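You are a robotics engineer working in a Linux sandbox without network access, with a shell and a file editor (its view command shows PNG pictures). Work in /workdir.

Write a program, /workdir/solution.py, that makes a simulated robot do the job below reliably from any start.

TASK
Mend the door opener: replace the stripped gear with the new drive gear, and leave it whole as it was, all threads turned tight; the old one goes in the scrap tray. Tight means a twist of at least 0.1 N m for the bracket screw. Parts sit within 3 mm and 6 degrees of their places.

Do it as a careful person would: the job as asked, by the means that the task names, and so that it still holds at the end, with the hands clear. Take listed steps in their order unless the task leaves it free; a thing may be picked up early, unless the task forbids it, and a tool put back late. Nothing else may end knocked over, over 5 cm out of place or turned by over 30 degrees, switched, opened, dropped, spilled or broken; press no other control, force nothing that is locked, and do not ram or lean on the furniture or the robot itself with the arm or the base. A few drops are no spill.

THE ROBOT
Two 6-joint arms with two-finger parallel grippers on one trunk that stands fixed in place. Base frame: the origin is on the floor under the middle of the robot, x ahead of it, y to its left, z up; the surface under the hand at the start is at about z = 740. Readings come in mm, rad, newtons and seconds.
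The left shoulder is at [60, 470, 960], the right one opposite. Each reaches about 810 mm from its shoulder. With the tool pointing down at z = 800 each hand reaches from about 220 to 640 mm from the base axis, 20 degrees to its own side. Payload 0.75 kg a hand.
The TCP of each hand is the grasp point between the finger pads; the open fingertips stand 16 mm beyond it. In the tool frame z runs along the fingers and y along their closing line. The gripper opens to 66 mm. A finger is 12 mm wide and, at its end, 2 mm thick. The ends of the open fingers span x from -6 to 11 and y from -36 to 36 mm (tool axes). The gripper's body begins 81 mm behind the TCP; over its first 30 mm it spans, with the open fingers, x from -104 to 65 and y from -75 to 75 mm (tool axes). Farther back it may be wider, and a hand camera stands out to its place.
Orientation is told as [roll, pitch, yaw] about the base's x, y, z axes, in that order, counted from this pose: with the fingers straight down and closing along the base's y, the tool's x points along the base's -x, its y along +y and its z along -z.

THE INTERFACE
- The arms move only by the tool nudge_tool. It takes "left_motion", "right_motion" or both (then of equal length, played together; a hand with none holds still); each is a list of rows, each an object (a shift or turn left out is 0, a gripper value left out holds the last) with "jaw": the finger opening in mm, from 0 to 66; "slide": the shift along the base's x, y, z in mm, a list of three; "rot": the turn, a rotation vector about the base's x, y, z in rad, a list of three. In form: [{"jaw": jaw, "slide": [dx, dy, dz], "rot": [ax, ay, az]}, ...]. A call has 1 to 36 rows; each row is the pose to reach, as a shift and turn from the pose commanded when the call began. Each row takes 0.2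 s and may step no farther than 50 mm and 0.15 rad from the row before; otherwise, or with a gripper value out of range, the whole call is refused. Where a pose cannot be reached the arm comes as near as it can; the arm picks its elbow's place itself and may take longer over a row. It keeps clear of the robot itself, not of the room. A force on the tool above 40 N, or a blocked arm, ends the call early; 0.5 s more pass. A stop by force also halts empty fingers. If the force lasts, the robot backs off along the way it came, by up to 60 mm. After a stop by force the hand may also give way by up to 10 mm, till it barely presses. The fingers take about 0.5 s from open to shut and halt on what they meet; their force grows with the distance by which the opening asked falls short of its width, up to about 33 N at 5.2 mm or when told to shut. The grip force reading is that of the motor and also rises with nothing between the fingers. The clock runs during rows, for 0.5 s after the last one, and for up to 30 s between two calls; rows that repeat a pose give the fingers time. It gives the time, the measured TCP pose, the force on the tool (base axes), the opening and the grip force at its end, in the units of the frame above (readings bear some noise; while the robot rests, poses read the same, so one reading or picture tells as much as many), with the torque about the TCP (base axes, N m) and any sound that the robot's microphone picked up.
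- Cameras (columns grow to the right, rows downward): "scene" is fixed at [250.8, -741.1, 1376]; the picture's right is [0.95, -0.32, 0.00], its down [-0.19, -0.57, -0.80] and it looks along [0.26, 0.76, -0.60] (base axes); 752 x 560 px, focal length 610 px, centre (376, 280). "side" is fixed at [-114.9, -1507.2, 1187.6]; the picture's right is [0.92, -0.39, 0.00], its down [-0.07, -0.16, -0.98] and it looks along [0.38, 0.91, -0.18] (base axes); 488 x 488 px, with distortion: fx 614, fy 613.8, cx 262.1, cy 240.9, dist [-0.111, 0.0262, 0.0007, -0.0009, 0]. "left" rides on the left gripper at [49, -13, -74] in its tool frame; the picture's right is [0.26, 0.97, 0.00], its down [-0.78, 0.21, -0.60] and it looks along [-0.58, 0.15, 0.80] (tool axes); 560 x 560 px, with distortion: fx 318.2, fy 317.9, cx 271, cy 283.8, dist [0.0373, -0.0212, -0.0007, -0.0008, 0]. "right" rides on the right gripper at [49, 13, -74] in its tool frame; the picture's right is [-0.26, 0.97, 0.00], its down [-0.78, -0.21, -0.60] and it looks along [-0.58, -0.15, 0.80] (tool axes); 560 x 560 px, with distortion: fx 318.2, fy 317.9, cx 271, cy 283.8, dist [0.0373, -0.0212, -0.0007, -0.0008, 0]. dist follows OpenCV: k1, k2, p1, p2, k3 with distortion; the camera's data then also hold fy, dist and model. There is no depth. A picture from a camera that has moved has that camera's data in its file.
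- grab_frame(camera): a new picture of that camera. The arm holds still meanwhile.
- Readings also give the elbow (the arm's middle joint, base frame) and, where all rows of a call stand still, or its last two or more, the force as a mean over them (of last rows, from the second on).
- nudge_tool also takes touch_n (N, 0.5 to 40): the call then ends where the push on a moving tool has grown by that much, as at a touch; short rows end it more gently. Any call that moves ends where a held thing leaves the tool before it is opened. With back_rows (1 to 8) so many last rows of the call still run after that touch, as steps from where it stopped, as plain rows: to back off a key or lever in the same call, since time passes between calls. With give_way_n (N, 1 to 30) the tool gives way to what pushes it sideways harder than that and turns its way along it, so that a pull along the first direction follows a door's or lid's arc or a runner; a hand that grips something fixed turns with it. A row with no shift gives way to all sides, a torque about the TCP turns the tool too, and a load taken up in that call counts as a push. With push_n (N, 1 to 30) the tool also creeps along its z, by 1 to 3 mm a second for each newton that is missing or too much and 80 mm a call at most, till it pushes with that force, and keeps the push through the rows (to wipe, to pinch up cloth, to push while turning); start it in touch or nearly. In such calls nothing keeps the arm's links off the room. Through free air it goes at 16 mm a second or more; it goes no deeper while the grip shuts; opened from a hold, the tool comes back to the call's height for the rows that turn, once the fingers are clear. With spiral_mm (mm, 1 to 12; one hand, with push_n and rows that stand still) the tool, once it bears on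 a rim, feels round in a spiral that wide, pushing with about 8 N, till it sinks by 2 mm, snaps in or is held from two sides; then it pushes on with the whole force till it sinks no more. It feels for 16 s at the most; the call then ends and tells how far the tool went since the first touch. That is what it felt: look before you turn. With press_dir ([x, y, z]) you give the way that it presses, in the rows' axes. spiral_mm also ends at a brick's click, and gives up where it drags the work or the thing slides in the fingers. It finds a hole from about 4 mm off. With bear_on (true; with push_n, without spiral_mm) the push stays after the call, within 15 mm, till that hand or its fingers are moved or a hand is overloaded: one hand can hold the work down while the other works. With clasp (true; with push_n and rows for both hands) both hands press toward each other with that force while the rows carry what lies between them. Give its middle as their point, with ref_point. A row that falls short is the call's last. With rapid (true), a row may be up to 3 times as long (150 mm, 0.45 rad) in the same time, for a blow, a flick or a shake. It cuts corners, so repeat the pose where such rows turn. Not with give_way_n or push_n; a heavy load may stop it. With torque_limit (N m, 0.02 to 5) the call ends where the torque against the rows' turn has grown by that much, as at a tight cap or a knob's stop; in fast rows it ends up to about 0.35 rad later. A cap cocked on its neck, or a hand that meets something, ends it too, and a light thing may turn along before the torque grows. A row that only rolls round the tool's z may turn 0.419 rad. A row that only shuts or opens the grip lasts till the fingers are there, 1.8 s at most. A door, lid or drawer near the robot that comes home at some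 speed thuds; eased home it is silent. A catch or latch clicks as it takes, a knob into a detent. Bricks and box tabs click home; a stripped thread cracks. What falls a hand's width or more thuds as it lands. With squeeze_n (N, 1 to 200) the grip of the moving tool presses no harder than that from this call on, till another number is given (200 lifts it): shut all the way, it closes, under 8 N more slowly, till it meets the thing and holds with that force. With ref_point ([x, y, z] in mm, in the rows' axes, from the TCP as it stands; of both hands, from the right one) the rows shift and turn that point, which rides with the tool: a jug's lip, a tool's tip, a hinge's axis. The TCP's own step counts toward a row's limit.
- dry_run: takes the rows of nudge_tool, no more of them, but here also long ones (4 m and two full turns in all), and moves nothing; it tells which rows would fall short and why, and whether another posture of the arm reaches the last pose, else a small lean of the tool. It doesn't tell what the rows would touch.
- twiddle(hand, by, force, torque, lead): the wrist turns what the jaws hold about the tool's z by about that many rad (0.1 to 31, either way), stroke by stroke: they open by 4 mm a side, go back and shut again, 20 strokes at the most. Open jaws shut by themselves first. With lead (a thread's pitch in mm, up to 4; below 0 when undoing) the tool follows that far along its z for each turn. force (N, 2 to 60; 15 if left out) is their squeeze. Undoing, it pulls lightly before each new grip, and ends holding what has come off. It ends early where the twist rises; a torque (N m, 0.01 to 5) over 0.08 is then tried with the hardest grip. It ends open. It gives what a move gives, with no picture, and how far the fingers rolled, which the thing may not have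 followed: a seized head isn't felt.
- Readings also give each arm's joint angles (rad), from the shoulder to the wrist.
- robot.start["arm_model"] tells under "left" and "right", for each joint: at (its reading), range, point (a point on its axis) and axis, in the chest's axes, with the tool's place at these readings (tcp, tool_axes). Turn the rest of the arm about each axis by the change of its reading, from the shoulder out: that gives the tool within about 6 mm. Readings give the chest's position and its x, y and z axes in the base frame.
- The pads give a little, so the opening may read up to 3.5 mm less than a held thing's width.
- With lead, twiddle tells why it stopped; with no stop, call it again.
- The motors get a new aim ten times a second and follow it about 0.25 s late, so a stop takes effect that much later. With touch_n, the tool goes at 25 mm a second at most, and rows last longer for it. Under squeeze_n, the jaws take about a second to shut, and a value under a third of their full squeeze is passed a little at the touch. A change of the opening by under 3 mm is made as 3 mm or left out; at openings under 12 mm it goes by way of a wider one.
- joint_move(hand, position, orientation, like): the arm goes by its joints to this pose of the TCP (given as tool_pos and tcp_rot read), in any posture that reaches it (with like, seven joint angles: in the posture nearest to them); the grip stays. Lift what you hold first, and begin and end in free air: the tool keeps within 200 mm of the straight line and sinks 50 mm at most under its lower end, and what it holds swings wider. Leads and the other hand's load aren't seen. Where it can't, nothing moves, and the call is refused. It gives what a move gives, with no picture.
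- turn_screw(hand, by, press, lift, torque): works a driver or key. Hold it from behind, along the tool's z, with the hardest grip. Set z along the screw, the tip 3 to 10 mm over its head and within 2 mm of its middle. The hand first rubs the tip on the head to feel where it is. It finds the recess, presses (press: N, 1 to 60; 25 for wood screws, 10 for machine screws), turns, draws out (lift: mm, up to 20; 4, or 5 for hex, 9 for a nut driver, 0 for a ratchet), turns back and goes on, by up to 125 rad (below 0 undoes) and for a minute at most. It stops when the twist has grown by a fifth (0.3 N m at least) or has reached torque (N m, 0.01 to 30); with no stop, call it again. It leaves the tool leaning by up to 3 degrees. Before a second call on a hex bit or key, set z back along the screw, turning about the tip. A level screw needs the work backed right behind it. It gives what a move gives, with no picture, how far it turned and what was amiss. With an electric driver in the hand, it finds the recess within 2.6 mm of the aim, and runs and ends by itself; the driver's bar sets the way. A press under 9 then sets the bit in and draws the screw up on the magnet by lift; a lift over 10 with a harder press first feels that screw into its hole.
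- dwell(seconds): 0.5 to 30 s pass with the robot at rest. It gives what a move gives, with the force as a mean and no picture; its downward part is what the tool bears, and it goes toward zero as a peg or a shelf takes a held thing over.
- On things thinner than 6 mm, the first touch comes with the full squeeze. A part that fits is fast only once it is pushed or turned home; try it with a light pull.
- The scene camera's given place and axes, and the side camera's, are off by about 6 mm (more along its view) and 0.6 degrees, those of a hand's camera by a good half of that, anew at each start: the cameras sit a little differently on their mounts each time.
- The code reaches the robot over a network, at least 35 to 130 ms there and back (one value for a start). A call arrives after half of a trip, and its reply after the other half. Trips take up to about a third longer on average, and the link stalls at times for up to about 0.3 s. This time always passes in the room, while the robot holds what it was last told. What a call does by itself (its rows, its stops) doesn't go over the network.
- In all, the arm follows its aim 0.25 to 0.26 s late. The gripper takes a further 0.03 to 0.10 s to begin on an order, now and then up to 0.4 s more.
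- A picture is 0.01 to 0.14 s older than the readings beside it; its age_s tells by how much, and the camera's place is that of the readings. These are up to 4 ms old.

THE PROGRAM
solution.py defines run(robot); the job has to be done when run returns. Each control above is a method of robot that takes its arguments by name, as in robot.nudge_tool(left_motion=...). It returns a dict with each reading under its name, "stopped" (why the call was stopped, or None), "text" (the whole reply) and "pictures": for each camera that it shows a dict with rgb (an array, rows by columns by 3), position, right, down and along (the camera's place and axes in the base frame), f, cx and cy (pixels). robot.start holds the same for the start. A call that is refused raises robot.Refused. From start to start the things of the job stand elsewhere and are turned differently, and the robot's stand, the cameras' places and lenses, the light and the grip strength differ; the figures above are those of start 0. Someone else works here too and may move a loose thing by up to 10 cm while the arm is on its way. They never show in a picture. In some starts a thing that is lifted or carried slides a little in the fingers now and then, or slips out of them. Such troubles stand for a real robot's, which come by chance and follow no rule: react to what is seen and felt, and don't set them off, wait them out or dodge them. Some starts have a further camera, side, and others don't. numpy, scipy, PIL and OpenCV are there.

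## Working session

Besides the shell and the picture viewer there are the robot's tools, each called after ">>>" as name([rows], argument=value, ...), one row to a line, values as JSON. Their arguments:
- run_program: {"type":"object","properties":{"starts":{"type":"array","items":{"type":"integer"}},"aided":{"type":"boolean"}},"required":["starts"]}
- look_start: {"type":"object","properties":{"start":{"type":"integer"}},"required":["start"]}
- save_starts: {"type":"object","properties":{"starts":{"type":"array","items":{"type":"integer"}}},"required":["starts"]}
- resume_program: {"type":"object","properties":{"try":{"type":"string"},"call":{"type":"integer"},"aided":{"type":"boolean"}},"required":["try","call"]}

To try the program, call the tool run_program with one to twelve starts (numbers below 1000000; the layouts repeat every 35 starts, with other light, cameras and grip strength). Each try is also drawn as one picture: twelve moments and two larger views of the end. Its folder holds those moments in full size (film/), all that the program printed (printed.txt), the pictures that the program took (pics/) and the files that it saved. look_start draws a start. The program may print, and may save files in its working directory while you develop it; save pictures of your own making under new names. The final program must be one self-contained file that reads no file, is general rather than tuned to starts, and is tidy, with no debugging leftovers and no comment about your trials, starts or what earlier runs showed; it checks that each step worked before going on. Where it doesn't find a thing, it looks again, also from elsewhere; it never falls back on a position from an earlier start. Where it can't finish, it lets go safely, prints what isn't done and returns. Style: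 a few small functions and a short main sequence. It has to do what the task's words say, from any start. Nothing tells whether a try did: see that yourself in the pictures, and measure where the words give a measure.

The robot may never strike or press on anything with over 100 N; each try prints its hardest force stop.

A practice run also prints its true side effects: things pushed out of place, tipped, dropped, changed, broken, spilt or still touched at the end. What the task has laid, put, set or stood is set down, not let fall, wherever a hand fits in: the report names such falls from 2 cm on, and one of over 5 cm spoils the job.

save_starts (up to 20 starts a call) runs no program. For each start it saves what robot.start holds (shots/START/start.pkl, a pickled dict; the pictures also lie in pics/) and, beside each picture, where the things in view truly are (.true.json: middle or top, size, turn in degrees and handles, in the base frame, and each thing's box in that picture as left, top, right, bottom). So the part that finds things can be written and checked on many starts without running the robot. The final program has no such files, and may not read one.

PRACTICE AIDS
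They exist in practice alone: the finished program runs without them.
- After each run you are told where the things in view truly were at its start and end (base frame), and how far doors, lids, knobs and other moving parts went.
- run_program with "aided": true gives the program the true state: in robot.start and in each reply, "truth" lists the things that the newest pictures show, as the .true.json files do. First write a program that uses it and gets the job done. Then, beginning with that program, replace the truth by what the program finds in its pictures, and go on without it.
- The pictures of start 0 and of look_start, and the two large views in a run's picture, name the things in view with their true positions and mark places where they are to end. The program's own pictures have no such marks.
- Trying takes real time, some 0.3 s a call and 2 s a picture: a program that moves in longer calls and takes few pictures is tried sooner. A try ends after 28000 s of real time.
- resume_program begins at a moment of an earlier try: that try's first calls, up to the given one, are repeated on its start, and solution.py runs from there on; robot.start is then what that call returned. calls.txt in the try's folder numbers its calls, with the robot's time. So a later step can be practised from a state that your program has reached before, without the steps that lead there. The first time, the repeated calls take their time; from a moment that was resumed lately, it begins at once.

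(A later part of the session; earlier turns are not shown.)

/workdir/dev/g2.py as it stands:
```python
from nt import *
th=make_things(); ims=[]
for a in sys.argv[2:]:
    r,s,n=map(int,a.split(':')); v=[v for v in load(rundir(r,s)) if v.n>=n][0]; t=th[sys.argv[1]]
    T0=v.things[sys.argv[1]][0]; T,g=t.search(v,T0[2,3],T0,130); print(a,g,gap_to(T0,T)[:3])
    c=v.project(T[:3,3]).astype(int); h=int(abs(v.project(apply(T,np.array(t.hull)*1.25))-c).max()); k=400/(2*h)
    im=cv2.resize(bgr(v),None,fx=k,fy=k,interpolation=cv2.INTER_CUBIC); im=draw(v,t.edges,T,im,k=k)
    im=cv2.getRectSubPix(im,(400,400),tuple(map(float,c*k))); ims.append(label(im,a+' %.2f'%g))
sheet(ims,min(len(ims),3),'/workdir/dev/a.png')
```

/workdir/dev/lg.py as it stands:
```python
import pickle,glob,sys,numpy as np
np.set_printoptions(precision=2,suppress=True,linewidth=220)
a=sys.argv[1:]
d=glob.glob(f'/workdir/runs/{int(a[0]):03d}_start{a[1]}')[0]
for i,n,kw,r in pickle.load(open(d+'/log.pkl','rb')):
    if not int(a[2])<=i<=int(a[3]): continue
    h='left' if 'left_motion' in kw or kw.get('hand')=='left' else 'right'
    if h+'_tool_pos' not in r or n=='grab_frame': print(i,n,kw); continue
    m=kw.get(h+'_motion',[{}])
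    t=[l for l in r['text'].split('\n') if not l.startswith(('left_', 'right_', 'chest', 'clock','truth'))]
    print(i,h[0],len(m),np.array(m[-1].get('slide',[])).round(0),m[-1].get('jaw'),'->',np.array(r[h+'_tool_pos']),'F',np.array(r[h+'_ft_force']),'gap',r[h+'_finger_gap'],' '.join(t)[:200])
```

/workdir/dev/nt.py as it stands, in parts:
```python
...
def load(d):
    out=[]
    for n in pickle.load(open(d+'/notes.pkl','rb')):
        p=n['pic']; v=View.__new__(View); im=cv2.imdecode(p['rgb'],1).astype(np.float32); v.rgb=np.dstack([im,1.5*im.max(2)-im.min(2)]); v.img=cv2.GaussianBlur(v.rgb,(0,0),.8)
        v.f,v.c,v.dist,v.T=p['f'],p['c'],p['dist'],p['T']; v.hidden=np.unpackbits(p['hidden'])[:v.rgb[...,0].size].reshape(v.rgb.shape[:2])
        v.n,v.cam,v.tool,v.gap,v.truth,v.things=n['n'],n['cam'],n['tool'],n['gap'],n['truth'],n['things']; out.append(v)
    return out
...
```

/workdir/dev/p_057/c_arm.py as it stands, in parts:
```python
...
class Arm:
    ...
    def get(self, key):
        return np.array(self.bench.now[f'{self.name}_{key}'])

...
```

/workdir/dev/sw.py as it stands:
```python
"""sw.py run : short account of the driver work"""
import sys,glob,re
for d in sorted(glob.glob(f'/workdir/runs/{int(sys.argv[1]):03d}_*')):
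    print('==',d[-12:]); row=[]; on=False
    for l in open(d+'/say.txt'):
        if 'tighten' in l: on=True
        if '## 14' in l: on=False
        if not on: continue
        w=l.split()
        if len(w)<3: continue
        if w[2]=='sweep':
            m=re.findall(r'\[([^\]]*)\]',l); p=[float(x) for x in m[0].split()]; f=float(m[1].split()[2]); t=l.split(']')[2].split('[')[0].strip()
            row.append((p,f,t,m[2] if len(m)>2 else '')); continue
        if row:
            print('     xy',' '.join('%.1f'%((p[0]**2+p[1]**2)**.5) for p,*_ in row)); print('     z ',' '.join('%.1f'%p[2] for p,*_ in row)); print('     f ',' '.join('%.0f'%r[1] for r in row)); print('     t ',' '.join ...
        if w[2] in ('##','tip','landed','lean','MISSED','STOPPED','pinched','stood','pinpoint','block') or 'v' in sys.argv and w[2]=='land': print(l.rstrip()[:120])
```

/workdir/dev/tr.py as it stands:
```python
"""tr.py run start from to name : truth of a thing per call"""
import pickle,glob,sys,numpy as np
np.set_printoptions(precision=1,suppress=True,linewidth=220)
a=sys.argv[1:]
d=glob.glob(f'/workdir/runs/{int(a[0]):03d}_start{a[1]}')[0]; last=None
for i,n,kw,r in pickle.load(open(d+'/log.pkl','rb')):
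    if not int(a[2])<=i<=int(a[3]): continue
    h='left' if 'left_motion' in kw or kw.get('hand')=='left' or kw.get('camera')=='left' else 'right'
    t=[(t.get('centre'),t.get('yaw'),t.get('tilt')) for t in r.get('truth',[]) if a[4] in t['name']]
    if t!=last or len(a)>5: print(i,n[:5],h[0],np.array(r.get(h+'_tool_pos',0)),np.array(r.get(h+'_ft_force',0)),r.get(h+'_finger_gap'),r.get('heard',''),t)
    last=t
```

View /workdir/dev/a.png

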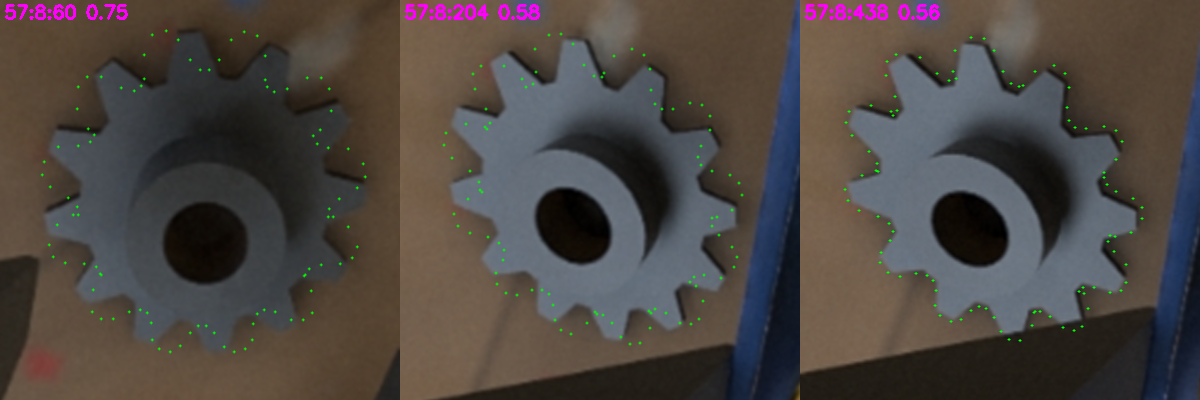

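```bash
cd /workdir/dev; python3 tr.py 57 16 48 62 sprocket all | cut -c1-170; python3 lg.py 57 16 54 56 | cut -c1-330; sed -n '/## 2/,$p' /workdir/runs/057_start16/say.txt | head -24 | cut -c1-170
```

```text
48 nudge l [400.2   7.9 846.6] [ 2.3 -3.  -0.4] 22.3  [([400.0, 10.0, 834.0], -90.0, 0)]
49 nudge l [399.6   7.9 856.2] [ 2.5 -3.4 -5.7] 22.3  [([400.0, 11.0, 843.0], -90.0, 1)]
50 nudge l [399.5   7.9 867.3] [ 2.4 -3.2 -3.8] 22.3  [([400.0, 10.0, 854.0], -90.0, 1)]
51 nudge l [399.8   7.8 879.2] [ 1.3 -2.3 -3.5] 22.3  [([400.0, 10.0, 866.0], -90.0, 0)]
52 nudge l [399.7   8.2 890.5] [ 3.7 -5.2 -3.2] 22.3  [([400.0, 11.0, 877.0], -90.0, 1)]
53 nudge l [399.8   7.9 898.6] [ 7.6 -9.6 -2.3] 22.3  [([400.0, 11.0, 885.0], -90.0, 0)]
54 nudge l [398.8   9.2 897.4] [ 1.4 -2.1 -1.8] 22.3  [([399.0, 12.0, 884.0], -90.0, 1)]
55 nudge l [330.3  94.8 901.1] [-1.6  1.7 -1.2] 0.0 thud [([25.0, 124.0, 148.0], -46.0, 0)]
56 joint l [330.4  94.6 901.2] [ 2.2 -1.6 -0.9] 0.0  [([25.0, 124.0, 148.0], -46.0, 0)]
57 nudge l [329.5  95.2 928. ] [ 0.  -0.3 -4.2] 0.0  [([25.0, 124.0, 148.0], -46.0, 0)]
58 nudge l [329.8  94.9 928.3] [ 1.4 -2.5 -2.3] 64.1  [([25.0, 124.0, 148.0], -46.0, 0)]
59 nudge l [399.6   8.7 886.2] [-6.2  9.7 -0.9] 64.1  [([25.0, 124.0, 148.0], -46.0, 0)]
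60 grab_ l 0 0 None  [([25.0, 124.0, 148.0], -46.0, 0)]
61 grab_ r 0 0 None  [([25.0, 124.0, 148.0], -46.0, 0)]
62 nudge l [ 330.8  135.2 1051.2] [ 6.  -6.8  1.8] 64.1  [([25.0, 124.0, 148.0], -46.0, 0)]
54 l 2 [-1.  2. -7.] None -> [398.8   9.2 897.4] F [ 1.4 -2.1 -1.8] gap 22.3 left joints allow a turn about the tool's z of: [3.142, -2.967]
55 l 13 [-130.  158.   -6.] None -> [330.3  94.8 901.1] F [-1.6  1.7 -1.2] gap 0.0 left joints allow a turn about the tool's z of: [3.142, -2.967] heard: thud stopped in row 6 (left hand): the held thing left the tool; the commanded pose is now the measured one
56 l 1 [] None -> [330.4  94.6 901.2] F [ 2.2 -1.6 -0.9] gap 0.0 
  39    67 ## 2 take off the sprocket
  39    67 free spot sprocket 37.42 [270. 164. 740.]
  39    67 choose sprocket left cost 8.38 tilt 4.01 [395.   2. 825.] -0.00 48 [270. 164. 740.] 0.00 19
  40    72   route left [array([283.,   7., 799.]), array([283.,   7., 900.]), array([396.,   1., 900.]), array([396.,   1., 889.])] room 13.00 12.00
  44    77   locate left [ 1.85  1.54 -0.57] [ 0.13 -0.01  0.18] 0.93 [0.22 0.24 0.21]
  44    77 spot on shaft sprocket [-0.28  0.1  -0.13] [-0.01  0.01  0.  ] 0.79
  44    77    * chain sprocket [400.0, 10.0, 833.0] -90.00 0
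  48    83 pinched sprocket [ 0.09  0.51 -1.27] 22.3 [ 2.3 -3.  -0.4]
  49    85    ease [ -0.49   0.5  -40.62] [ 2.5 -3.4 -5.7]
  50    87    ease [ -0.6    0.46 -29.48] [ 2.4 -3.2 -3.8]
  51    89    ease [ -0.32   0.35 -17.56] [ 1.3 -2.3 -3.5]
  52    91    ease [-0.43  0.79 -6.23] [ 3.7 -5.2 -3.2]
  53    93    ease [-0.33  0.48  1.88] [ 7.6 -9.6 -2.3]
  53    93   route left [array([395.,   2., 900.]), array([395.,   2., 900.]), array([271., 163., 900.]), array([271., 163., 794.])] room 17.97 15
  55    97 STOPPED stopped in row 6 (left hand): the held thing left the tool; the commanded pose is now the measured one [328.92  88.72 903.69] 0.0
  56    97 MISSED the left arm was stopped on its way
  58   100   route left [array([328.,  89., 931.]), array([396.,   1., 889.])] room 13.00 12.00
  60   102   locate left [ 0.01 -0.12 -0.18] [-0.02  0.08 -0.01] 0.88 [0.19 0.21 0.18]
  60   102 spot on shaft sprocket [ 0.28 -0.72  0.16] [ 0.01 -0.   -0.  ] 0.24
  60   102    * chain sprocket [25.0, 124.0, 148.0] -46.00 0
  61   102 find sprocket [178.25 334.91 740.05] 0.14
  61   102   route left [array([395.,   2., 887.]), array([ 330.,  130., 1050.])] room 11.21 10.21
  63   106   locate left [-1.45  1.76 -0.74] [-0.05 -0.14  0.09] 0.89 [0.76 0.64 0.44]
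  63   106 find sprocket None 0.00
```

```bash
cd /workdir/dev; python3 sm.py 57 53; cat sl.py; python3 sl.py 57 2>&1 | head -20
```

```text
057_start10 ## end 17 rocks 1:2 15:1 sweeps 3
057_start12 ## end 17 rocks 14:2 15:1 sweeps 2
057_start13 ## end 17 rocks 7:2 8:2 14:2 15:2 sweeps 2
    [6] 243 the scrap tray has moved
057_start14 ## FAILED in rocks 6:3 7:2 sweeps 6
    [10] 479 a screw is not in its hole; [11]  Failed: the right screw does not come tight
057_start15 ## end 17 rocks 8:2 14:3 15:1 sweeps 3
    [13] 669 the tip of the screwdriver was not seen
057_start16 ## FAILED in rocks  sweeps 0
    [2] 55 SLIP; [2] 56 the left arm was stopped on its way; [2]  Failed: the sprocket was not found
057_start2 ## end 17 rocks 6:2 7:4 8:1 sweeps 2
057_start4 ## end 17 rocks 6:3 7:1 8:1 14:1 15:1 sweeps 3
    [3] 116 FORCE; [4] 139 SLIP; [14] 694 the sprocket is not where it was; [14] 705 SLIP; [14] 706 the sprocket is not in the hand
057_start5 ## end 17 rocks 6:6 sweeps 4
    [6] 243 the scrap tray has moved; [6] 254 the scrap tray is not where it was; [6] 277 the stripped gear does not go down
057_start6 ## end 17 rocks 5:3 6:1 7:2 8:2 14:3 15:1 sweeps 3
    [9] 419 a screw is not in its hole x2; [10] 532 a screw is not in its hole
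057_start8 ## FAILED in rocks 5:1 sweeps 0
    [5] 238 the sprocket is not where it was x7; [5]  Failed: the sprocket is not where it was
057_start9 ## end 17 rocks 7:3 8:1 14:1 15:1 sweeps 2
053_start0 ## end 17 rocks 7:2 14:1 15:2 sweeps 2
053_start1 ## end 17 rocks 7:2 15:1 sweeps 2
    [6] 258 the scrap tray is not where it was
053_start10 ## FAILED in rocks  sweeps 0
    [3] 100 a screw is not in its hole x7; [3]  Failed: a screw is not in its hole
053_start11 ## end 17 rocks 7:1 8:1 14:1 15:1 sweeps 3
053_start3 ## FAILED in rocks  sweeps 0
    [2] 50 SLIP; [2] 51 the sprocket is not in the hand; [4] 227 a screw is not in its hole x7; [4]  Failed: a screw is not in its hole
053_start7 ## end 17 rocks 5:1 7:1 8:1 14:20 15:2 sweeps 2
    [7] 301 the new gear has moved; [8] 362 the opener is not in view x2; [14] 674 SLIP; [14] 675 the right arm was stopped on its way; [14] 696 the sprocket is not where it was; [14] 755 the sprocket does not go down x2; [15] 857 the shaft cap is not where it was
import pickle,glob,sys,numpy as np
for d in sorted(glob.glob('/workdir/runs/*')):
    try: L=pickle.load(open(d+'/log.pkl','rb'))
    except Exception as e: continue
    ev=[]
    for e in L:
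        if len(e)!=4: continue
        i,n,kw,r=e
        s=str(r.get('stopped'))
        if 'left the tool' in s:
            h='left' if 'left_motion' in kw else 'right'
            ev.append((i,h[0],np.round(r[h+'_tool_pos']).tolist(),r[h+'_finger_gap']))
    if int(d.split('/')[-1][:3])>=40 or ev: print(d.split('/')[-1],len(L),ev)
040_start26 51 []
041_start26 93 []
042_start2 315 []
042_start5 299 []
043_start2 175 [(371, 'l', [441.0, -11.0, 834.0], 0.0), (384, 'l', [441.0, -11.0, 832.0], 0.0), (391, 'l', [440.0, -11.0, 832.0], 0.0), (459, 'l', [442.0, 105.0, 832.0], 0.0), (466, 'l', [440.0, 109.0, 831.0], 0.0), (473, 'l', [441.0, 106.0, 831.0], 0.0), (480, 'l', [440.0, 114.0, 831.0], 0.0)]
044_start12 21 []
044_start2 21 []
044_start26 21 []
044_start5 21 []
045_start2 14 []
046_start5 12 []
047_start2 189 []
048_start2 100 []
049_start2 103 []
050_start0 246 []
050_start1 297 []
050_start10 542 [(317, 'r', [405.0, -49.0, 832.0], 0.0), (368, 'l', [400.0, 69.0, 832.0], 0.0)]
050_start11 507 [(321, 'r', [446.0, -143.0, 835.0], 0.0), (373, 'r', [454.0, -41.0, 835.0], 0.0)]
050_start15 564 [(339, 'l', [392.0, 7.0, 835.0], 0.0), (386, 'l', [408.0, 123.0, 835.0], 0.0)]
050_start3 476 [(305, 'r', [455.0, -6.0, 836.0], 0.0), (318, 'r', [449.0, 0.0, 840.0], 0.0), (365, 'l', [460.0, 120.0, 832.0], 0.0)]
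```

```bash
cd /workdir/dev; sed -n '/## 9/,/## 11/p' /workdir/runs/057_start14/say.txt | grep -v "route\|locate" | cut -c1-150 | head -70; python3 sw.py 57 | grep -A12 start14 | cut -c1-220
```

```text
 345   629 ## 9 run in the right screw
 354   641   head [0.09 0.21 5.34] 1.00 True
 354   641    * bracket screw [450.0, 2.0, 817.0] -51.00 0
 356   644   head [-0.26  0.02  6.17] 1.00 True
 356   644    * bracket screw [450.0, 2.0, 817.0] -51.00 0
 361   656   stroke [ 0.57 -0.63  2.44] [ 0.3  -0.14  0.04] [ 4.3 -4.2  9.7] 9.7
 372   678   stroke [ 1.22 -0.16  1.34] [ 1.21 -0.72  0.44] [-7.1  8.9  1.9] 9.9
 377   691   stroke [ 0.11 -0.38  0.54] [ 0.37 -0.22 -0.06] [-1.3  1.2  5.9] 9.9
 382   704 STOPPED stopped in row 15 (left hand): the held thing left the tool; the commanded pose is now the measured one [449.53  19.45 833.49] 0.0
 383   704   stroke [ 1.4  -0.04  0.53] [-2.24  8.43  0.85] [ 6.7 -8.6  1.6] 0.0
 388   709   head [-0.33  0.03  2.61] 1.00 True
 388   709    * bracket screw [450.0, 2.0, 814.0] 23.00 0
 390   711   head [-0.55 -0.11  3.18] 0.43 True
 390   711    * bracket screw [450.0, 2.0, 814.0] 23.00 0
 392   713   head [-0.14  0.08  4.04] 1.00 True
 392   713    * bracket screw [450.0, 2.0, 814.0] 23.00 0
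 394   715   head [-0.11 -0.36  3.1 ] 1.00 True
 394   715    * bracket screw [450.0, 118.0, 817.0] -106.00 0
 394   715    * bracket screw [450.0, 2.0, 814.0] 23.00 0
 402   730 STOPPED stopped in row 14 (left hand): the held thing left the tool; the commanded pose is now the measured one [444.41   4.96 832.49] 0.0
 403   730   stroke [0.85 0.2  0.71] [-7.13 -6.48  0.22] [  8.  -10.3   3.4] 0.0
 408   735   head [-0.28 -0.11  2.51] 1.00 True
 408   735    * bracket screw [450.0, 2.0, 814.0] 69.00 0
 410   738   head [-0.5  -0.3   3.28] 1.00 True
 410   738    * bracket screw [450.0, 2.0, 814.0] 69.00 0
 415   750   stroke [ 0.55 -0.42  4.16] [-0.26 -0.1   0.27] [ 2.8 -3.5  6.8] 9.8
 420   763   stroke [0.89 0.95 0.35] [-0.34  0.03  0.25] [-8.5  9.9  4.6] 9.9
 425   777   stroke [1.15 0.33 0.96] [ 0.6  -0.55  0.37] [-6.   6.9  2.7] 9.9
 430   789 STOPPED stopped in row 13 (left hand): the held thing left the tool; the commanded pose is now the measured one [442.02   2.15 833.09] 0.0
 431   790   stroke [ 1.38 -0.4   1.44] [-9.45 -9.63  0.73] [ 7.7 -9.1  1.9] 0.0
 436   794   head [-0.56 -0.11  0.26] 1.00 True
 436   794    * bracket screw [450.0, 2.0, 812.0] -113.00 0
 438   797   head [-0.63 -0.22  0.61] 1.00 True
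 438   797    * bracket screw [450.0, 2.0, 812.0] -113.00 0
 438   797 ## 10 run in the left screw
 447   809   head [-0.16  0.41  6.18] 1.00 True
 447   809    * bracket screw [450.0, 118.0, 817.0] -106.00 0
 447   809    * bracket screw [450.0, 2.0, 812.0] -113.00 0
 449   812   head [-0.01  0.43  5.95] 1.00 True
 449   812    * bracket screw [450.0, 118.0, 817.0] -106.00 0
 449   812    * bracket screw [450.0, 2.0, 812.0] -113.00 0
 454   824   stroke [ 0.75 -0.57  1.  ] [ 1.17  0.12 -0.39] [-2.6  3.5  7.4] 9.9
 459   838   stroke [ 0.62 -0.37  0.33] [ 0.78  0.23 -0.49] [-6.4  5.8  7.4] 9.8
 464   851   stroke [ 0.41 -0.05  0.33] [ 1.09  0.11 -0.29] [-5.8  4.1  6.1] 9.8
 469   864   stroke [ 1.04 -0.27  0.42] [ 0.97  0.08 -0.55] [-3.5  3.4  5.3] 9.8
 473   871   head [-0.42  0.09  3.16] 1.00 True
 473   871    * bracket screw [450.0, 118.0, 814.0] 92.00 0
 473   871    * bracket screw [450.0, 2.0, 812.0] -113.00 0
 475   873   head [-0.3   0.16  2.88] 0.68 True
 475   873    * bracket screw [450.0, 118.0, 814.0] 92.00 0
 475   873    * bracket screw [450.0, 2.0, 812.0] -113.00 0
 477   874   head [0.14 0.07 3.01] 1.00 True
 477   874    * bracket screw [450.0, 118.0, 814.0] 92.00 0
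 477   874    * bracket screw [450.0, 2.0, 812.0] -113.00 0
 479   876   head [ 0.14 -0.09  2.61] 0.56 True
 479   876    * bracket screw [450.0, 118.0, 814.0] 92.00 0
 479   876    * bracket screw [450.0, 2.0, 812.0] -113.00 0
 479   876 MISSED a screw is not in its hole
 489   888   head [-0.52 -0.14  1.98] 1.00 True
 489   888    * bracket screw [450.0, 118.0, 814.0] 92.00 0
 489   888    * bracket screw [450.0, 2.0, 812.0] -113.00 0
 491   890   head [-0.54 -0.3   2.34] 1.00 True
 491   890    * bracket screw [450.0, 118.0, 814.0] 92.00 0
 491   890    * bracket screw [450.0, 2.0, 812.0] -113.00 0
 496   902   stroke [ 0.28 -0.25  0.82] [ 0.29 -0.14 -0.9 ] [-6.   4.6  6.8] 9.8
 501   915   stroke [ 1.3  -0.22  0.73] [ 0.37 -0.44 -0.78] [-0.4  0.8  7.1] 9.8
 506   929   stroke [ 1.53 -0.03  0.62] [ 1.36 -0.77  0.01] [0.2 0.1 8.4] 9.7
 511   940 STOPPED stopped in row 12 (left hand): the held thing left the tool; the commanded pose is now the measured one [447.06 119.43 831.46] 0.0
 512   941   stroke [ 0.83 -0.22  0.91] [-5.36 -6.52 -0.94] [-0.6  1.3 -0.8] 0.0
 517   946   head [-0.91  0.01  0.21] 1.00 True
== /057_start14
 519   948 ## 11 tighten the right screw
 523   957 block [  5.84 -10.85   0.74] 0.80
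 527   966 pinched [ 0.06 -0.58  0.23] 22.5 [0.4 0.2 0.7]
 532   976 tip [ 56.79   1.17 120.34] [446.39  -1.35 835.16]
 532   976 pinpoint [-0.14  0.31  0.  ] 0.69
 532   976 lean 0.02 0.00
 540   986     landed [-1.02  0.17  0.36] [-10.7 -10.6   0.6] 6
     xy 0.7 0.8 0.9 0.8 0.6 0.7 0.8 1.0 0.8 0.9 0.5 0.8 0.8 0.7 0.8 0.4 0.8
     z  0.2 0.3 0.4 0.3 0.4 0.4 -0.8 -0.7 -0.9 -0.9 -0.8 -0.9 -0.8 -0.9 -1.1 -1.1 -1.1
     f  7 15 6 6 6 6 10 6 12 5 7 6 5 4 7 7 6
     t  .04 .07 .05 -0.01 .07 .05 .04 .00 .00 .03 .02 .04 .06 .04 .05 .07 .08 | -113.0 -169.0
 579  1024 tip [ 57.37   0.73 120.08] [450.     2.12 838.05]
```

```bash
cd /workdir/dev; cat sw.py | head -30; python3 sw.py 57 | sed -n '/start14/,/start15/p' | grep -v "xy \|  f  " | cut -c1-150; python3 sw.py 57 | grep "  t  " | awk '{print NF-3, $(NF-4),$(NF-3), $(NF-1), $NF}' | tr '\n' ';'
```

```text
"""sw.py run : short account of the driver work"""
import sys,glob,re
for d in sorted(glob.glob(f'/workdir/runs/{int(sys.argv[1]):03d}_*')):
    print('==',d[-12:]); row=[]; on=False
    for l in open(d+'/say.txt'):
        if 'tighten' in l: on=True
        if '## 14' in l: on=False
        if not on: continue
        w=l.split()
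        if len(w)<3: continue
        if w[2]=='sweep':
            m=re.findall(r'\[([^\]]*)\]',l); p=[float(x) for x in m[0].split()]; f=float(m[1].split()[2]); t=l.split(']')[2].split('[')[0].strip()
            row.append((p,f,t,m[2] if len(m)>2 else '')); continue
        if row:
            print('     xy',' '.join('%.1f'%((p[0]**2+p[1]**2)**.5) for p,*_ in row)); print('     z ',' '.join('%.1f'%p[2] for p,*_ in row)); print('     f ',' '.join('%.0f'%r[1] for r in row)); print('     t ',' '.join(r[2][1:] if r[2][0]=='0' else r[2] for r in row),'|',row[0][3],row[-1][3]); row=[]
        if w[2] in ('##','tip','landed','lean','MISSED','STOPPED','pinched','stood','pinpoint','block') or 'v' in sys.argv and w[2]=='land': print(l.rstrip()[:120])
== /057_start14
 519   948 ## 11 tighten the right screw
 523   957 block [  5.84 -10.85   0.74] 0.80
 527   966 pinched [ 0.06 -0.58  0.23] 22.5 [0.4 0.2 0.7]
 532   976 tip [ 56.79   1.17 120.34] [446.39  -1.35 835.16]
 532   976 pinpoint [-0.14  0.31  0.  ] 0.69
 532   976 lean 0.02 0.00
 540   986     landed [-1.02  0.17  0.36] [-10.7 -10.6   0.6] 6
     z  0.2 0.3 0.4 0.3 0.4 0.4 -0.8 -0.7 -0.9 -0.9 -0.8 -0.9 -0.8 -0.9 -1.1 -1.1 -1.1
     t  .04 .07 .05 -0.01 .07 .05 .04 .00 .00 .03 .02 .04 .06 .04 .05 .07 .08 | -113.0 -169.0
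 579  1024 tip [ 57.37   0.73 120.08] [450.     2.12 838.05]
 579  1024 pinpoint [-0.14  0.14  0.  ] 0.81
 579  1024 lean 0.02 0.00
 588  1035     landed [0.46 0.36 0.76] [3.2 1.8 9.6] 7
     z  0.3 -0.9 -0.9 -0.8 -0.8 -0.8 -0.8 -0.5 -0.5 -1.0 -1.0 -1.0 -1.1 -1.0 -1.0 -1.0 -1.2
     t  .01 .04 .04 .02 .05 -0.04 .00 .02 .03 .00 .05 .01 .08 .08 .05 .07 .07 | -169.0 104.0
 627  1068 tip [ 57.45   0.62 120.04] [448.68   2.85 839.42]
 627  1068 pinpoint [-0.08  0.02 -0.  ] 0.87
 627  1068 lean 0.02 0.00
 639  1083     landed [2.48 1.55 1.92] [1.4 0.5 4.5] 10
     z  2.1 2.1 2.0 2.0 0.2 0.2 0.1 0.1 0.1 0.1 0.1 0.2 -0.1 -0.0 -1.1 -1.1 -1.2
     t  .04 -0.02 -0.01 -0.01 .02 .06 .01 .01 -0.01 .01 .01 .04 .06 .05 .04 .05 .11 | 104.0 99.0
 678  1123 tip [ 57.73   0.49 119.91] [448.11   2.55 837.34]
 678  1123 pinpoint [-0.13  0.26  0.  ] 0.81
 678  1123 lean 0.02 0.00
 687  1134     landed [1.62 1.59 1.7 ] [-1.7 -1.8  4.6] 7
     z  0.3 0.0 -0.6 -0.6 -0.7 -0.6 -0.8 -0.8 -0.9 1.1 0.9 0.6 0.4 0.0 -0.1 -0.2 -0.2
     t  .02 .01 .03 .09 .08 .05 .02 .04 .01 -0.04 .03 .06 .05 .11 .09 .08 .09 | 99.0 61.0
 726  1168 tip [ 57.03   0.55 120.23] [448.59   5.59 841.06]
 726  1168 pinpoint [-0.02  0.07 -0.  ] 1.00
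 726  1168 lean 0.03 0.00
 732  1176     landed [0.71 0.24 1.72] [-8.2 -8.1  0.8] 4
     z  1.4 0.3 -0.1 0.0 -0.1 -0.1 -0.1 -1.0 -1.1 -1.0 -1.0 -1.1 -1.2 -1.2 -1.1 -1.5 -1.3
     t  .02 -0.01 .03 .04 .07 .01 -0.02 .01 .01 .03 .02 .06 .05 .11 .11 .09 -0.04 | 61.0 13.0
 771  1206 tip [ 58.97   0.47 119.33] [450.05   1.56 840.7 ]
 771  1206 pinpoint [-0.08  0.25  0.  ] 0.81
 771  1206 lean 0.01 0.00
 779  1216     landed [-0.86  1.85  0.09] [-7.5 -7.4  0.7] 6
     z  -0.1 -0.9 -0.9 -0.9 -1.1 -1.1 -1.1 -1.5 -1.3 -1.2 -1.3 -1.6 -1.6 -1.6 -1.6 -1.4 -1.3
     t  .05 .07 .11 .02 .07 .07 .02 .03 .04 .04 -0.02 .05 -0.02 .04 .15 .21 .25 | 13.0 -75.0
 814  1250 ## FAILED in 11
== /057_start15
18 .05 .04 -36.0 -80.0;11 .34 .47 -81.0 -116.0;12 .34 .47 -82.0 -115.0;12 .40 .48 -80.0 -115.0;14 .34 .40 -99.0 -125.0;9 .33 .37 -63.0 -95.0;12 .36 .41 -82.0 -111.0;18 .07 .08 -113.0 -169.0;18 .07 .07 -169.0 104.0;18 .05 .11 104.0 99.0;18 .08 .09 99.0 61.0;18 .09 -0.04 61.0 13.0;18 .21 .25 13.0 -75.0;17 .40 .40 -23.0 -62.0;18 .03 .06 -49.0 -80.0;13 .35 .44 -80.0 -121.0;10 .35 .42 -78.0 -110.0;14 .36 .33 -93.0 -134.0;15 .39 .46 17.0 -45.0;18 .18 .26 -52.0 -65.0;7 .31 .38 -65.0 -81.0;18 .04 .09 -41.0 -82.0;11 .40 .46 -82.0 -119.0;18 .24 .30 -140.0 -159.0;6 .34 .36 -159.0 -171.0;18 .09 .19 -69.0 -74.0;8 .32 .39 -74.0 -98.0;14 .34 .52 -92.0 -129.0;11 .39 .46 -86.0 -118.0;16 .41 .50 -114.0 -143.0;
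```

```bash
cd /workdir/dev; cat > g3.py <<'EOF'
"""strokes: turn of the screw per stroke"""
import pickle,glob,sys,re,numpy as np
for run in sys.argv[1:]:
  for d in sorted(glob.glob(f'/workdir/runs/{int(run):03d}_*')):
    L=pickle.load(open(d+'/log.pkl','rb')); out=[]; prev=None; last=None
    for i,n,kw,r in L:
        h='left' if 'left_motion' in kw else 'right'; m=kw.get(h+'_motion',[])
        if len(m)>12 and m[0].get('jaw')==0 and 'truth' in r and prev:
            p=np.array(prev[h+'_tool_pos'][:2]); f=lambda r:min((t for t in r['truth'] if t['name']=='bracket screw'),key=lambda t:np.hypot(*(np.array(t['centre'][:2])-p)),default=None)
            a,b=f(prev),f(r)
            if a and b:
                way=1 if kw['squeeze_n']<100 else -1; key=(way,round(a['centre'][1]/20))
                if key!=last: out.append(f"\n   {h[0]}{'+' if way>0 else '-'} {a['centre'][2]-800:.0f}:"); last=key
                out.append(f"{(way*(a['yaw']-b['yaw'])+20)%360-20:.0f}"+(f"!{b['centre'][2]-800:.0f}" if r['stopped'] else ''))
        if 'left_tool_pos' in r: prev=r
    print(d[-8:],' '.join(out).replace('\n',' |'))
EOF
python3 g3.py 57
```

```text
_start10  |   l- 11: 308 323 310 320 315 318 314 320  |   r- 11: 317 320 314 320 317 318 317 316  |   r+ 17: 315 266!16 317 101!15 295 316 279 301 270 4!11  |   l+ 17: 294 299 302 294 305 299 273 101 0!11
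_start12  |   l- 11: 315 317 312 318 316 317 317 307  |   l- 11: 304 320 317 317 321 320 319 321  |   l+ 17: 307 307 317 312 322 307 293 1!11  |   l+ 17: 313 319 311 324 307 321 272 0!11
_start13  |   l- 11: 311 319 316 316 317 317 317 315  |   l- 11: 319 320 319 320 318 319 321 318  |   l+ 17: 320 315 316 304 321 309 281 0!11  |   l+ 17: 324 314 317 313 316 309 272 1!11
_start14  |   l- 11: 319 318 317 316 313 316 314 339 313  |   l- 11: 313 313 311 322 308 321 309  |   l+ 17: 319 304 296 86!14 314!14 300 313 309 -20!12  |   l+ 17: 302 312 304 322 311 320 297 -1!11
_start15  |   l- 11: 317 319 315 316 317 315 319 316  |   l- 11: 311 318 317 317 318 314 320  |   l+ 17: 296 321 305 320 315 321 284 -3!11  |   l+ 17: 319 309 319 320 311 318 268 325!11
_start16 
7_start2  |   l- 11: 0 319 314 313 317 309 317 312 316  |   l- 11: 313 317 309 319 309 320 309 320  |   l+ 17: 301 303 305 324 322 307 303 0!11  |   l+ 17: 308 321 310 321 307 321 276 -3!11
7_start4  |   l- 11: 303 322 312 323 311 320 306 8!17  |   l- 11: 5!11 320 318 317 325 322 312 323  |   l+ 17: 270 286!16 232 297 305 280 311 307 232 334!11  |   l+ 17: 267 301 289 275 311!14 290 293 271 228 0!11
7_start5  |   l- 11: 306 315 316 314 314 315 313 292  |   r- 11: 319 319 313 317 314 317 315 319  |   r+ 17: 319 317 315 317 314 293 290 319!11  |   l+ 17: 317 294 300 264 321 308 314 50 0!11
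7_start6  |   l- 11: 308 317 314 319 311 317 312 321  |   r- 11: 322 320 318 315 316 316 320 320  |   r+ 17: 309 241 313 304 316 312 317 80 0!11 -1!11  |   l+ 17: 294 277 282 270 328 266 308 137 1!11
7_start8  |   l- 11: 319 322 318 317 323 320 320 315  |   l- 11: 318 318 315 315 312 317 314
7_start9  |   l- 11: 316 316 315 314 314 315 313 316  |   r- 11: 318 319 318 319 319 317 320 314  |   r+ 17: 318 319 317 319 309 319 267 3!11  |   l+ 17: 300 257 324 324 320 303 324 16!11
```

```bash
cd /workdir/dev; sed -n '/## 13/,/## 14/p' /workdir/runs/057_start15/say.txt | grep -v "route" | cut -c1-150 | head -60; python3 tr.py 57 15 655 720 screwdriver | cut -c1-150
```

```text
 659  1071 ## 13 put the screwdriver back
 663  1079   locate right [0. 0. 0.] [0. 0. 0.] 0.00 [5.82 4.52 8.68]
 665  1081   locate right [0. 0. 0.] [0. 0. 0.] 0.00 [6.32 4.57 8.7 ]
 665  1081 dark [247.94  45.42] [ 12  46 226] 0.48150086
 667  1082   locate right [0. 0. 0.] [0. 0. 0.] 0.00 [6.25 4.38 8.85]
 669  1083   locate right [0. 0. 0.] [0. 0. 0.] 0.00 [6.28 4.57 8.74]
 669  1083 dark [247.9   45.38] [ 12  46 230] 0.47739986
 669  1083 MISSED the tip of the screwdriver was not seen
 671  1087   locate right [ 1.39  1.08 -2.07] [-0.04 -0.18  0.04] 0.79 [1.41 1.15 1.26]
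 673  1091   locate right [-28.18  11.76 -22.37] [ 1.77  6.11 -0.32] 0.52 [2.61 2.04 3.04]
 675  1093   locate right [0. 0. 0.] [0. 0. 0.] 0.00 [2.68 2.04 2.98]
 675  1093 dark [246.77  31.06] [10 11 93] 0.49836117
 675  1093 tip [ 56.73   0.64 121.26] [ 372.95 -305.86  836.32]
 675  1093    * cross screwdriver [402.0, -326.0, 967.0] -35.00 83
 675  1093 block [-2.89 -0.75 -0.29] 0.02
 675  1093 pinpoint [-6.89  7.76 -0.  ] 0.37
 676  1095     land [-3.03 -2.26 11.01]
 677  1097     land [-2.71 -2.19  8.34]
 678  1098     land [-1.13  0.06  6.08]
 679  1099     land [-0.61 -0.06  6.17]
 680  1100     land [ 0.98 -0.27  6.62]
 681  1101     land [1.68 0.25 6.88]
 682  1103     land [0.83 1.48 6.67]
 683  1104     land [-0.59  0.92  5.38]
 684  1105     land [ 0.12 -2.39  5.25]
 685  1106     land [-0.33  1.41  5.28]
 686  1107     land [-0.68 -0.04  5.  ]
 687  1109     land [-0.57 -0.05  5.09]
 688  1110     land [-0.48  0.03  5.18]
 689  1112     landed [ 1.4   0.47 -5.51] [-3.6 -1.9 -0.2] 12
 690  1114    ease [ 2.55  0.18 49.06] [ 6.5  2.4 -0.5]
 691  1116    ease [ 1.67 -0.89 35.84] [1.9 0.3 3.4]
 692  1118    ease [ 0.92 -0.89 21.46] [1.6 0.  3.1]
 693  1120    ease [ 2.28 -2.    8.45] [0.  0.1 2.9]
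 694  1122    ease [ 2.89 -2.61 -2.65] [ 0.3 -0.3  2.9]
 699  1126 stood [  1.87  -3.41 -18.09] [ 1.2 -1.6  4. ]
 701  1131 ## 14 put the sprocket back
655 nudge r [392.5 102.1 950.8] [ 1.1 -0.2  7.6] 22.4  [([395.0, 108.0, 919.0], 20.0, 86)]
657 nudge r [392.8 100.6 950.5] [1.  0.5 7.5] 22.4  [([395.0, 106.0, 919.0], 23.0, 87)]
659 nudge r [393.   99.1 969.6] [ -7.6 -13.9  -4.3] 22.4  [([395.0, 105.0, 938.0], 26.0, 88)]
660 nudge r [ 376.6   71.  1020.9] [ 8.2 14.2  1.3] 22.4  [([379.0, 77.0, 989.0], 27.0, 88)]
661 nudge r [ 364.4 -295.8 1027.9] [4.6 4.1 1.7] 22.4  [([368.0, -297.0, 999.0], -43.0, 87)]
662 nudge r [ 367.4 -296.1  984.9] [-0.2  0.9  2.7] 22.4  [([370.0, -296.0, 956.0], -56.0, 87)]
664 nudge r [ 371.5 -309.8  969.4] [0.7 0.6 2.3] 22.4  [([374.0, -310.0, 940.0], -60.0, 87)]
666 nudge r [ 371.1 -325.1  984.2] [ 0.4  0.9 -5.1] 22.4  [([373.0, -326.0, 955.0], -61.0, 86)]
668 nudge r [ 369.5 -309.6  971.5] [0.4 0.  2.5] 22.4  [([372.0, -310.0, 942.0], -59.0, 87)]
670 nudge r [ 316.9  -30.2 1026. ] [ -6.2 -11.8  -4.8] 22.4  [([305.0, -30.0, 995.0], -171.0, 86)]
672 nudge r [ 368.2 -296.3  992. ] [4.5 3.2 0. ] 22.4  [([371.0, -297.0, 963.0], -53.0, 87)]
674 nudge r [ 397.3 -324.7  994.6] [1.2 0.7 1.4] 22.4  [([402.0, -326.0, 967.0], -35.0, 83)]
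676 nudge r [ 421.  -334.   977.2] [-5.8 -2.  -1.4] 22.4  [([425.0, -335.0, 949.0], -44.0, 83)]
677 nudge r [ 422.1 -333.5  974.4] [-4.6 -1.6 -2.1] 22.4  [([426.0, -335.0, 946.0], -46.0, 82)]
678 nudge r [ 423.9 -332.   972.1] [-5.9 -1.5 -1.8] 22.4  [([428.0, -333.0, 944.0], -44.0, 83)]
679 nudge r [ 424.4 -332.2  972.2] [-5.3 -2.  -1.8] 22.4  [([428.0, -334.0, 944.0], -44.0, 83)]
680 nudge r [ 425.7 -332.4  972.7] [-5.9 -1.6 -2.4] 22.4  [([430.0, -333.0, 944.0], -44.0, 83)]
681 nudge r [ 426.2 -332.2  973. ] [-3.3 -1.2 -0.1] 22.4  [([430.0, -333.0, 944.0], -43.0, 83)]
682 nudge r [ 425.9 -331.9  972.7] [-3.5 -0.4 -1.3] 22.4  [([430.0, -333.0, 944.0], -42.0, 83)]
683 nudge r [ 425.4 -332.   971.3] [-2.8 -2.3 -0.1] 22.4  [([429.0, -333.0, 943.0], -45.0, 83)]
684 nudge r [ 425.9 -334.   971.2] [-3.7 -2.6 -2. ] 22.4  [([430.0, -335.0, 943.0], -47.0, 82)]
685 nudge r [ 425.7 -331.5  971.2] [-2.8  0.  -0.1] 22.4  [([429.0, -333.0, 943.0], -45.0, 83)]
686 nudge r [ 425.5 -332.1  970.9] [-2.9 -1.5 -1.3] 22.4  [([429.0, -334.0, 942.0], -47.0, 83)]
688 nudge r [ 425.8 -332.   971.1] [-2.9 -0.6 -0.7] 22.4  [([429.0, -333.0, 943.0], -47.0, 83)]
689 nudge r [ 429.6 -330.5  960. ] [-3.6 -1.9 -0.2] 22.4  [([433.0, -332.0, 931.0], -51.0, 83)]
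690 nudge r [ 427.4 -331.2  949.6] [ 6.5  2.4 -0.5] 22.4  [([431.0, -331.0, 921.0], -38.0, 83)]
691 nudge r [ 427.2 -331.7  935.9] [1.9 0.3 3.4] 22.4  [([431.0, -331.0, 907.0], -40.0, 83)]
692 nudge r [ 427.2 -331.   921. ] [1.6 0.  3.1] 22.4  [([431.0, -330.0, 892.0], -40.0, 83)]
693 nudge r [ 429.2 -331.7  907.5] [0.  0.1 2.9] 22.4  [([432.0, -330.0, 878.0], -40.0, 83)]
694 nudge r [ 430.3 -331.9  895.9] [ 0.3 -0.3  2.9] 22.4  [([434.0, -331.0, 867.0], -41.0, 83)]
695 nudge r [ 430.1 -332.1  891.6] [ 0.5 -0.9  2.8] 22.4  [([433.0, -330.0, 863.0], -41.0, 83)]
696 nudge r [ 430.  -332.   890.1] [ 1.6 -0.9  3.3] 22.4  [([433.0, -330.0, 861.0], -40.0, 83)]
697 nudge r [ 430.  -332.1  887.4] [ 2.1 -1.2  2.5] 22.4  [([433.0, -330.0, 858.0], -40.0, 83)]
698 nudge r [ 429.8 -332.2  883.1] [ 1.4 -1.5  2.2] 22.4  [([433.0, -330.0, 854.0], -40.0, 83)]
699 nudge r [ 430.  -332.   879.8] [ 1.2 -1.6  4. ] 22.4  [([433.0, -330.0, 851.0], -40.0, 83)]
700 nudge r [ 430.2 -332.4  879.7] [2.2 0.7 1.3] 59.5  [([407.0, -373.0, 753.0], 12.0, 126)]
701 nudge r [ 422.8 -338.6 1000.5] [ 0.5 -0.4 -3.9] 59.5  [([408.0, -375.0, 751.0], 13.0, 115)]
```

```bash
cd /workdir/dev; for s in 5 13 14 4 2; do echo == $s; sed -n '/## 6/,/## 7/p' /workdir/runs/057_start$s/say.txt | grep -v "route\|ease\|rock\|land" | sed -n '/peek/,$p' | cut -c1-130 | head -12; done; python3 g2.py tray 57:5:243 57:5:249 57:13:243 57:13:247 53:1:257 57:14:243
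```

```text
== 5
 242   446 peek [-0.45 56.01 -0.72] -0.83
 243   446   locate right [-0. -0.  0.] [-0. -0. -0.] 0.00 [2.29 2.85 1.38]
 243   446 spot scrap tray [  2.38 -20.31  -5.6 ] [0.13 0.15 0.72] 1.00
 243   446    * scrap tray inside None -7.00 None
 243   446    * scrap tray [538.0, -281.0, 754.0] -97.00 0
 243   446 MISSED the scrap tray has moved
 246   452   locate right [ 1.23 -0.54  0.62] [-0.01 -0.11 -0.11] 0.83 [1.09 1.02 0.82]
 246   452 choose stripped gear right cost 0.00 tilt 0.00 [ 545. -299.  738.] 0.00 32
 248   460 peek [ 27.84 -53.55  -2.05] -0.75
 249   460   locate right [-0. -0.  0.] [-0. -0. -0.] 0.00 [3.55 4.84 2.16]
 249   460 spot scrap tray [-3.23 -4.98 -0.44] [-0.02 -0.02 -0.51] 0.58
 249   460    * scrap tray inside None -7.00 None
== 13
 242   436 peek [29.   54.41 -0.45] -0.80
 243   436   locate right [-0.  0.  0.] [ 0.  0. -0.] 0.00 [4.46 3.69 3.63]
 243   436 spot scrap tray [-18.71 -15.9   -0.22] [-0.03  0.02 -0.37] 0.73
 243   436    * scrap tray inside None -33.00 None
 243   436    * scrap tray [476.0, -155.0, 754.0] -123.00 0
 243   436 MISSED the scrap tray has moved
 245   440   locate right [-0.39 -0.24  1.99] [ 0.15 -0.02 -0.04] 0.70 [1.25 1.18 1.53]
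 245   440 choose stripped gear right cost 10.50 tilt 12.03 [ 463. -158.  744.] 0.00 39
 246   444 peek [ 0.21 55.67 -0.17] -0.72
 247   444   locate right [-0.  0.  0.] [0. 0. 0.] 0.00 [4.41 3.82 3.13]
 247   444 spot scrap tray [ 1.58 -0.4   0.17] [-0.   -0.   -0.01] 0.74
 247   444    * scrap tray inside None -33.00 None
== 14
 244   479 peek [ 2.52 54.43  4.07] -0.68
 245   479   locate right [0. 0. 0.] [ 0.  0. -0.] 0.00 [1.91 2.52 1.42]
 245   479 spot scrap tray [ 3.67 13.22 -2.1 ] [0.04 0.16 0.03] 0.96
 245   479    * scrap tray inside None -12.00 None
 245   479    * scrap tray [632.0, -132.0, 754.0] -102.00 0
 247   481   locate right [0. 0. 0.] [0. 0. 0.] 0.00 [2.14 3.29 2.  ]
 247   481 in hand stripped gear [ 0.78 -0.15 -1.71] [ 0.04  0.64 -0.02] 0.60 at [ 637.31 -113.98  773.43] 28.6
 247   481    * stripped gear [635.0, -122.0, 787.0] -113.00 0
 254   490 pressed [1.98 1.22 3.22] [-8.5 -5.3  8.8]
 257   494   locate right [0. 0. 0.] [ 0.  0. -0.] 0.00 [2.15 3.33 2.1 ]
 257   494 spot stripped gear [ 7.03  3.17 -0.36] [-0.1   0.21 -0.  ] 0.86
 257   494    * stripped gear [640.0, -118.0, 759.0] -112.00 0
== 4
 253   469 peek [31.26 56.22  2.01] -0.77
 254   469   locate right [0. 0. 0.] [ 0.  0. -0.] 0.00 [3.99 3.44 3.39]
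 254   469 spot scrap tray [-8.04  7.79 -0.75] [-0.04  0.03 -0.46] 1.00
 254   469    * scrap tray inside None 13.00 None
 254   469    * scrap tray [466.0, -116.0, 754.0] -77.00 0
 256   471   locate right [0. 0. 0.] [ 0.  0. -0.] 0.00 [3.96 3.06 2.75]
 256   471 in hand stripped gear [-0.91 -0.07 -2.28] [ 0.02 -1.05 -0.01] 0.62 at [ 463.64 -120.37  778.26] 28.4
 256   471    * stripped gear [465.0, -119.0, 792.0] -128.00 0
 262   480 pressed [0.7  1.04 2.21] [-6.  -6.8 10.4]
 265   485   locate right [0. 0. 0.] [ 0.  0. -0.] 0.00 [3.87 3.01 2.73]
 265   485 spot stripped gear [ 3.26  2.34 -0.83] [ 0.05  0.06 -0.  ] 0.88
 265   485    * stripped gear [471.0, -113.0, 759.0] -127.00 0
== 2
 274   486 peek [  2.05 -54.47   2.96] -0.66
 275   486   locate right [-0. -0.  0.] [-0.  0.  0.] 0.00 [2.29 4.37 1.22]
 275   486 spot scrap tray [-9.49  6.66 -1.82] [ 0.11 -0.01  0.59] 0.88
 275   486    * scrap tray inside None 11.00 None
 275   486    * scrap tray [627.0, -147.0, 754.0] -79.00 0
 277   488   locate right [ 0. -0.  0.] [-0.  0. -0.] 0.00 [2.3  3.27 1.27]
 277   488 in hand stripped gear [ 0.9  -0.11 -1.77] [ 0.03  0.69 -0.02] 0.53 at [ 619.44 -141.62  773.07] 28.5
 277   488    * stripped gear [625.0, -147.0, 787.0] -114.00 1
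 284   496 pressed [2.97 2.2  2.56] [-7.  -4.5 10.4]
 287   500   locate right [ 0. -0.  0.] [-0.  0.  0.] 0.00 [2.24 3.32 1.25]
 287   500 spot stripped gear [13.85 -4.32 -1.83] [ 0.01  0.26 -0.  ] 0.75
 287   500    * stripped gear [636.0, -151.0, 759.0] -112.00 0
57:5:243 1.0 [  2.38 -20.31  -5.6 ]
57:5:249 0.5759445457711042 [-3.23 -4.98 -0.44]
57:13:243 0.7330028204969926 [-18.71 -15.9   -0.22]
57:13:247 0.7363309202129986 [ 1.58 -0.4   0.17]
53:1:257 0.6321454010956503 [ 26.85 -16.26   0.12]
57:14:243 0.960245458141634 [ 3.67 13.22 -2.1 ]
```

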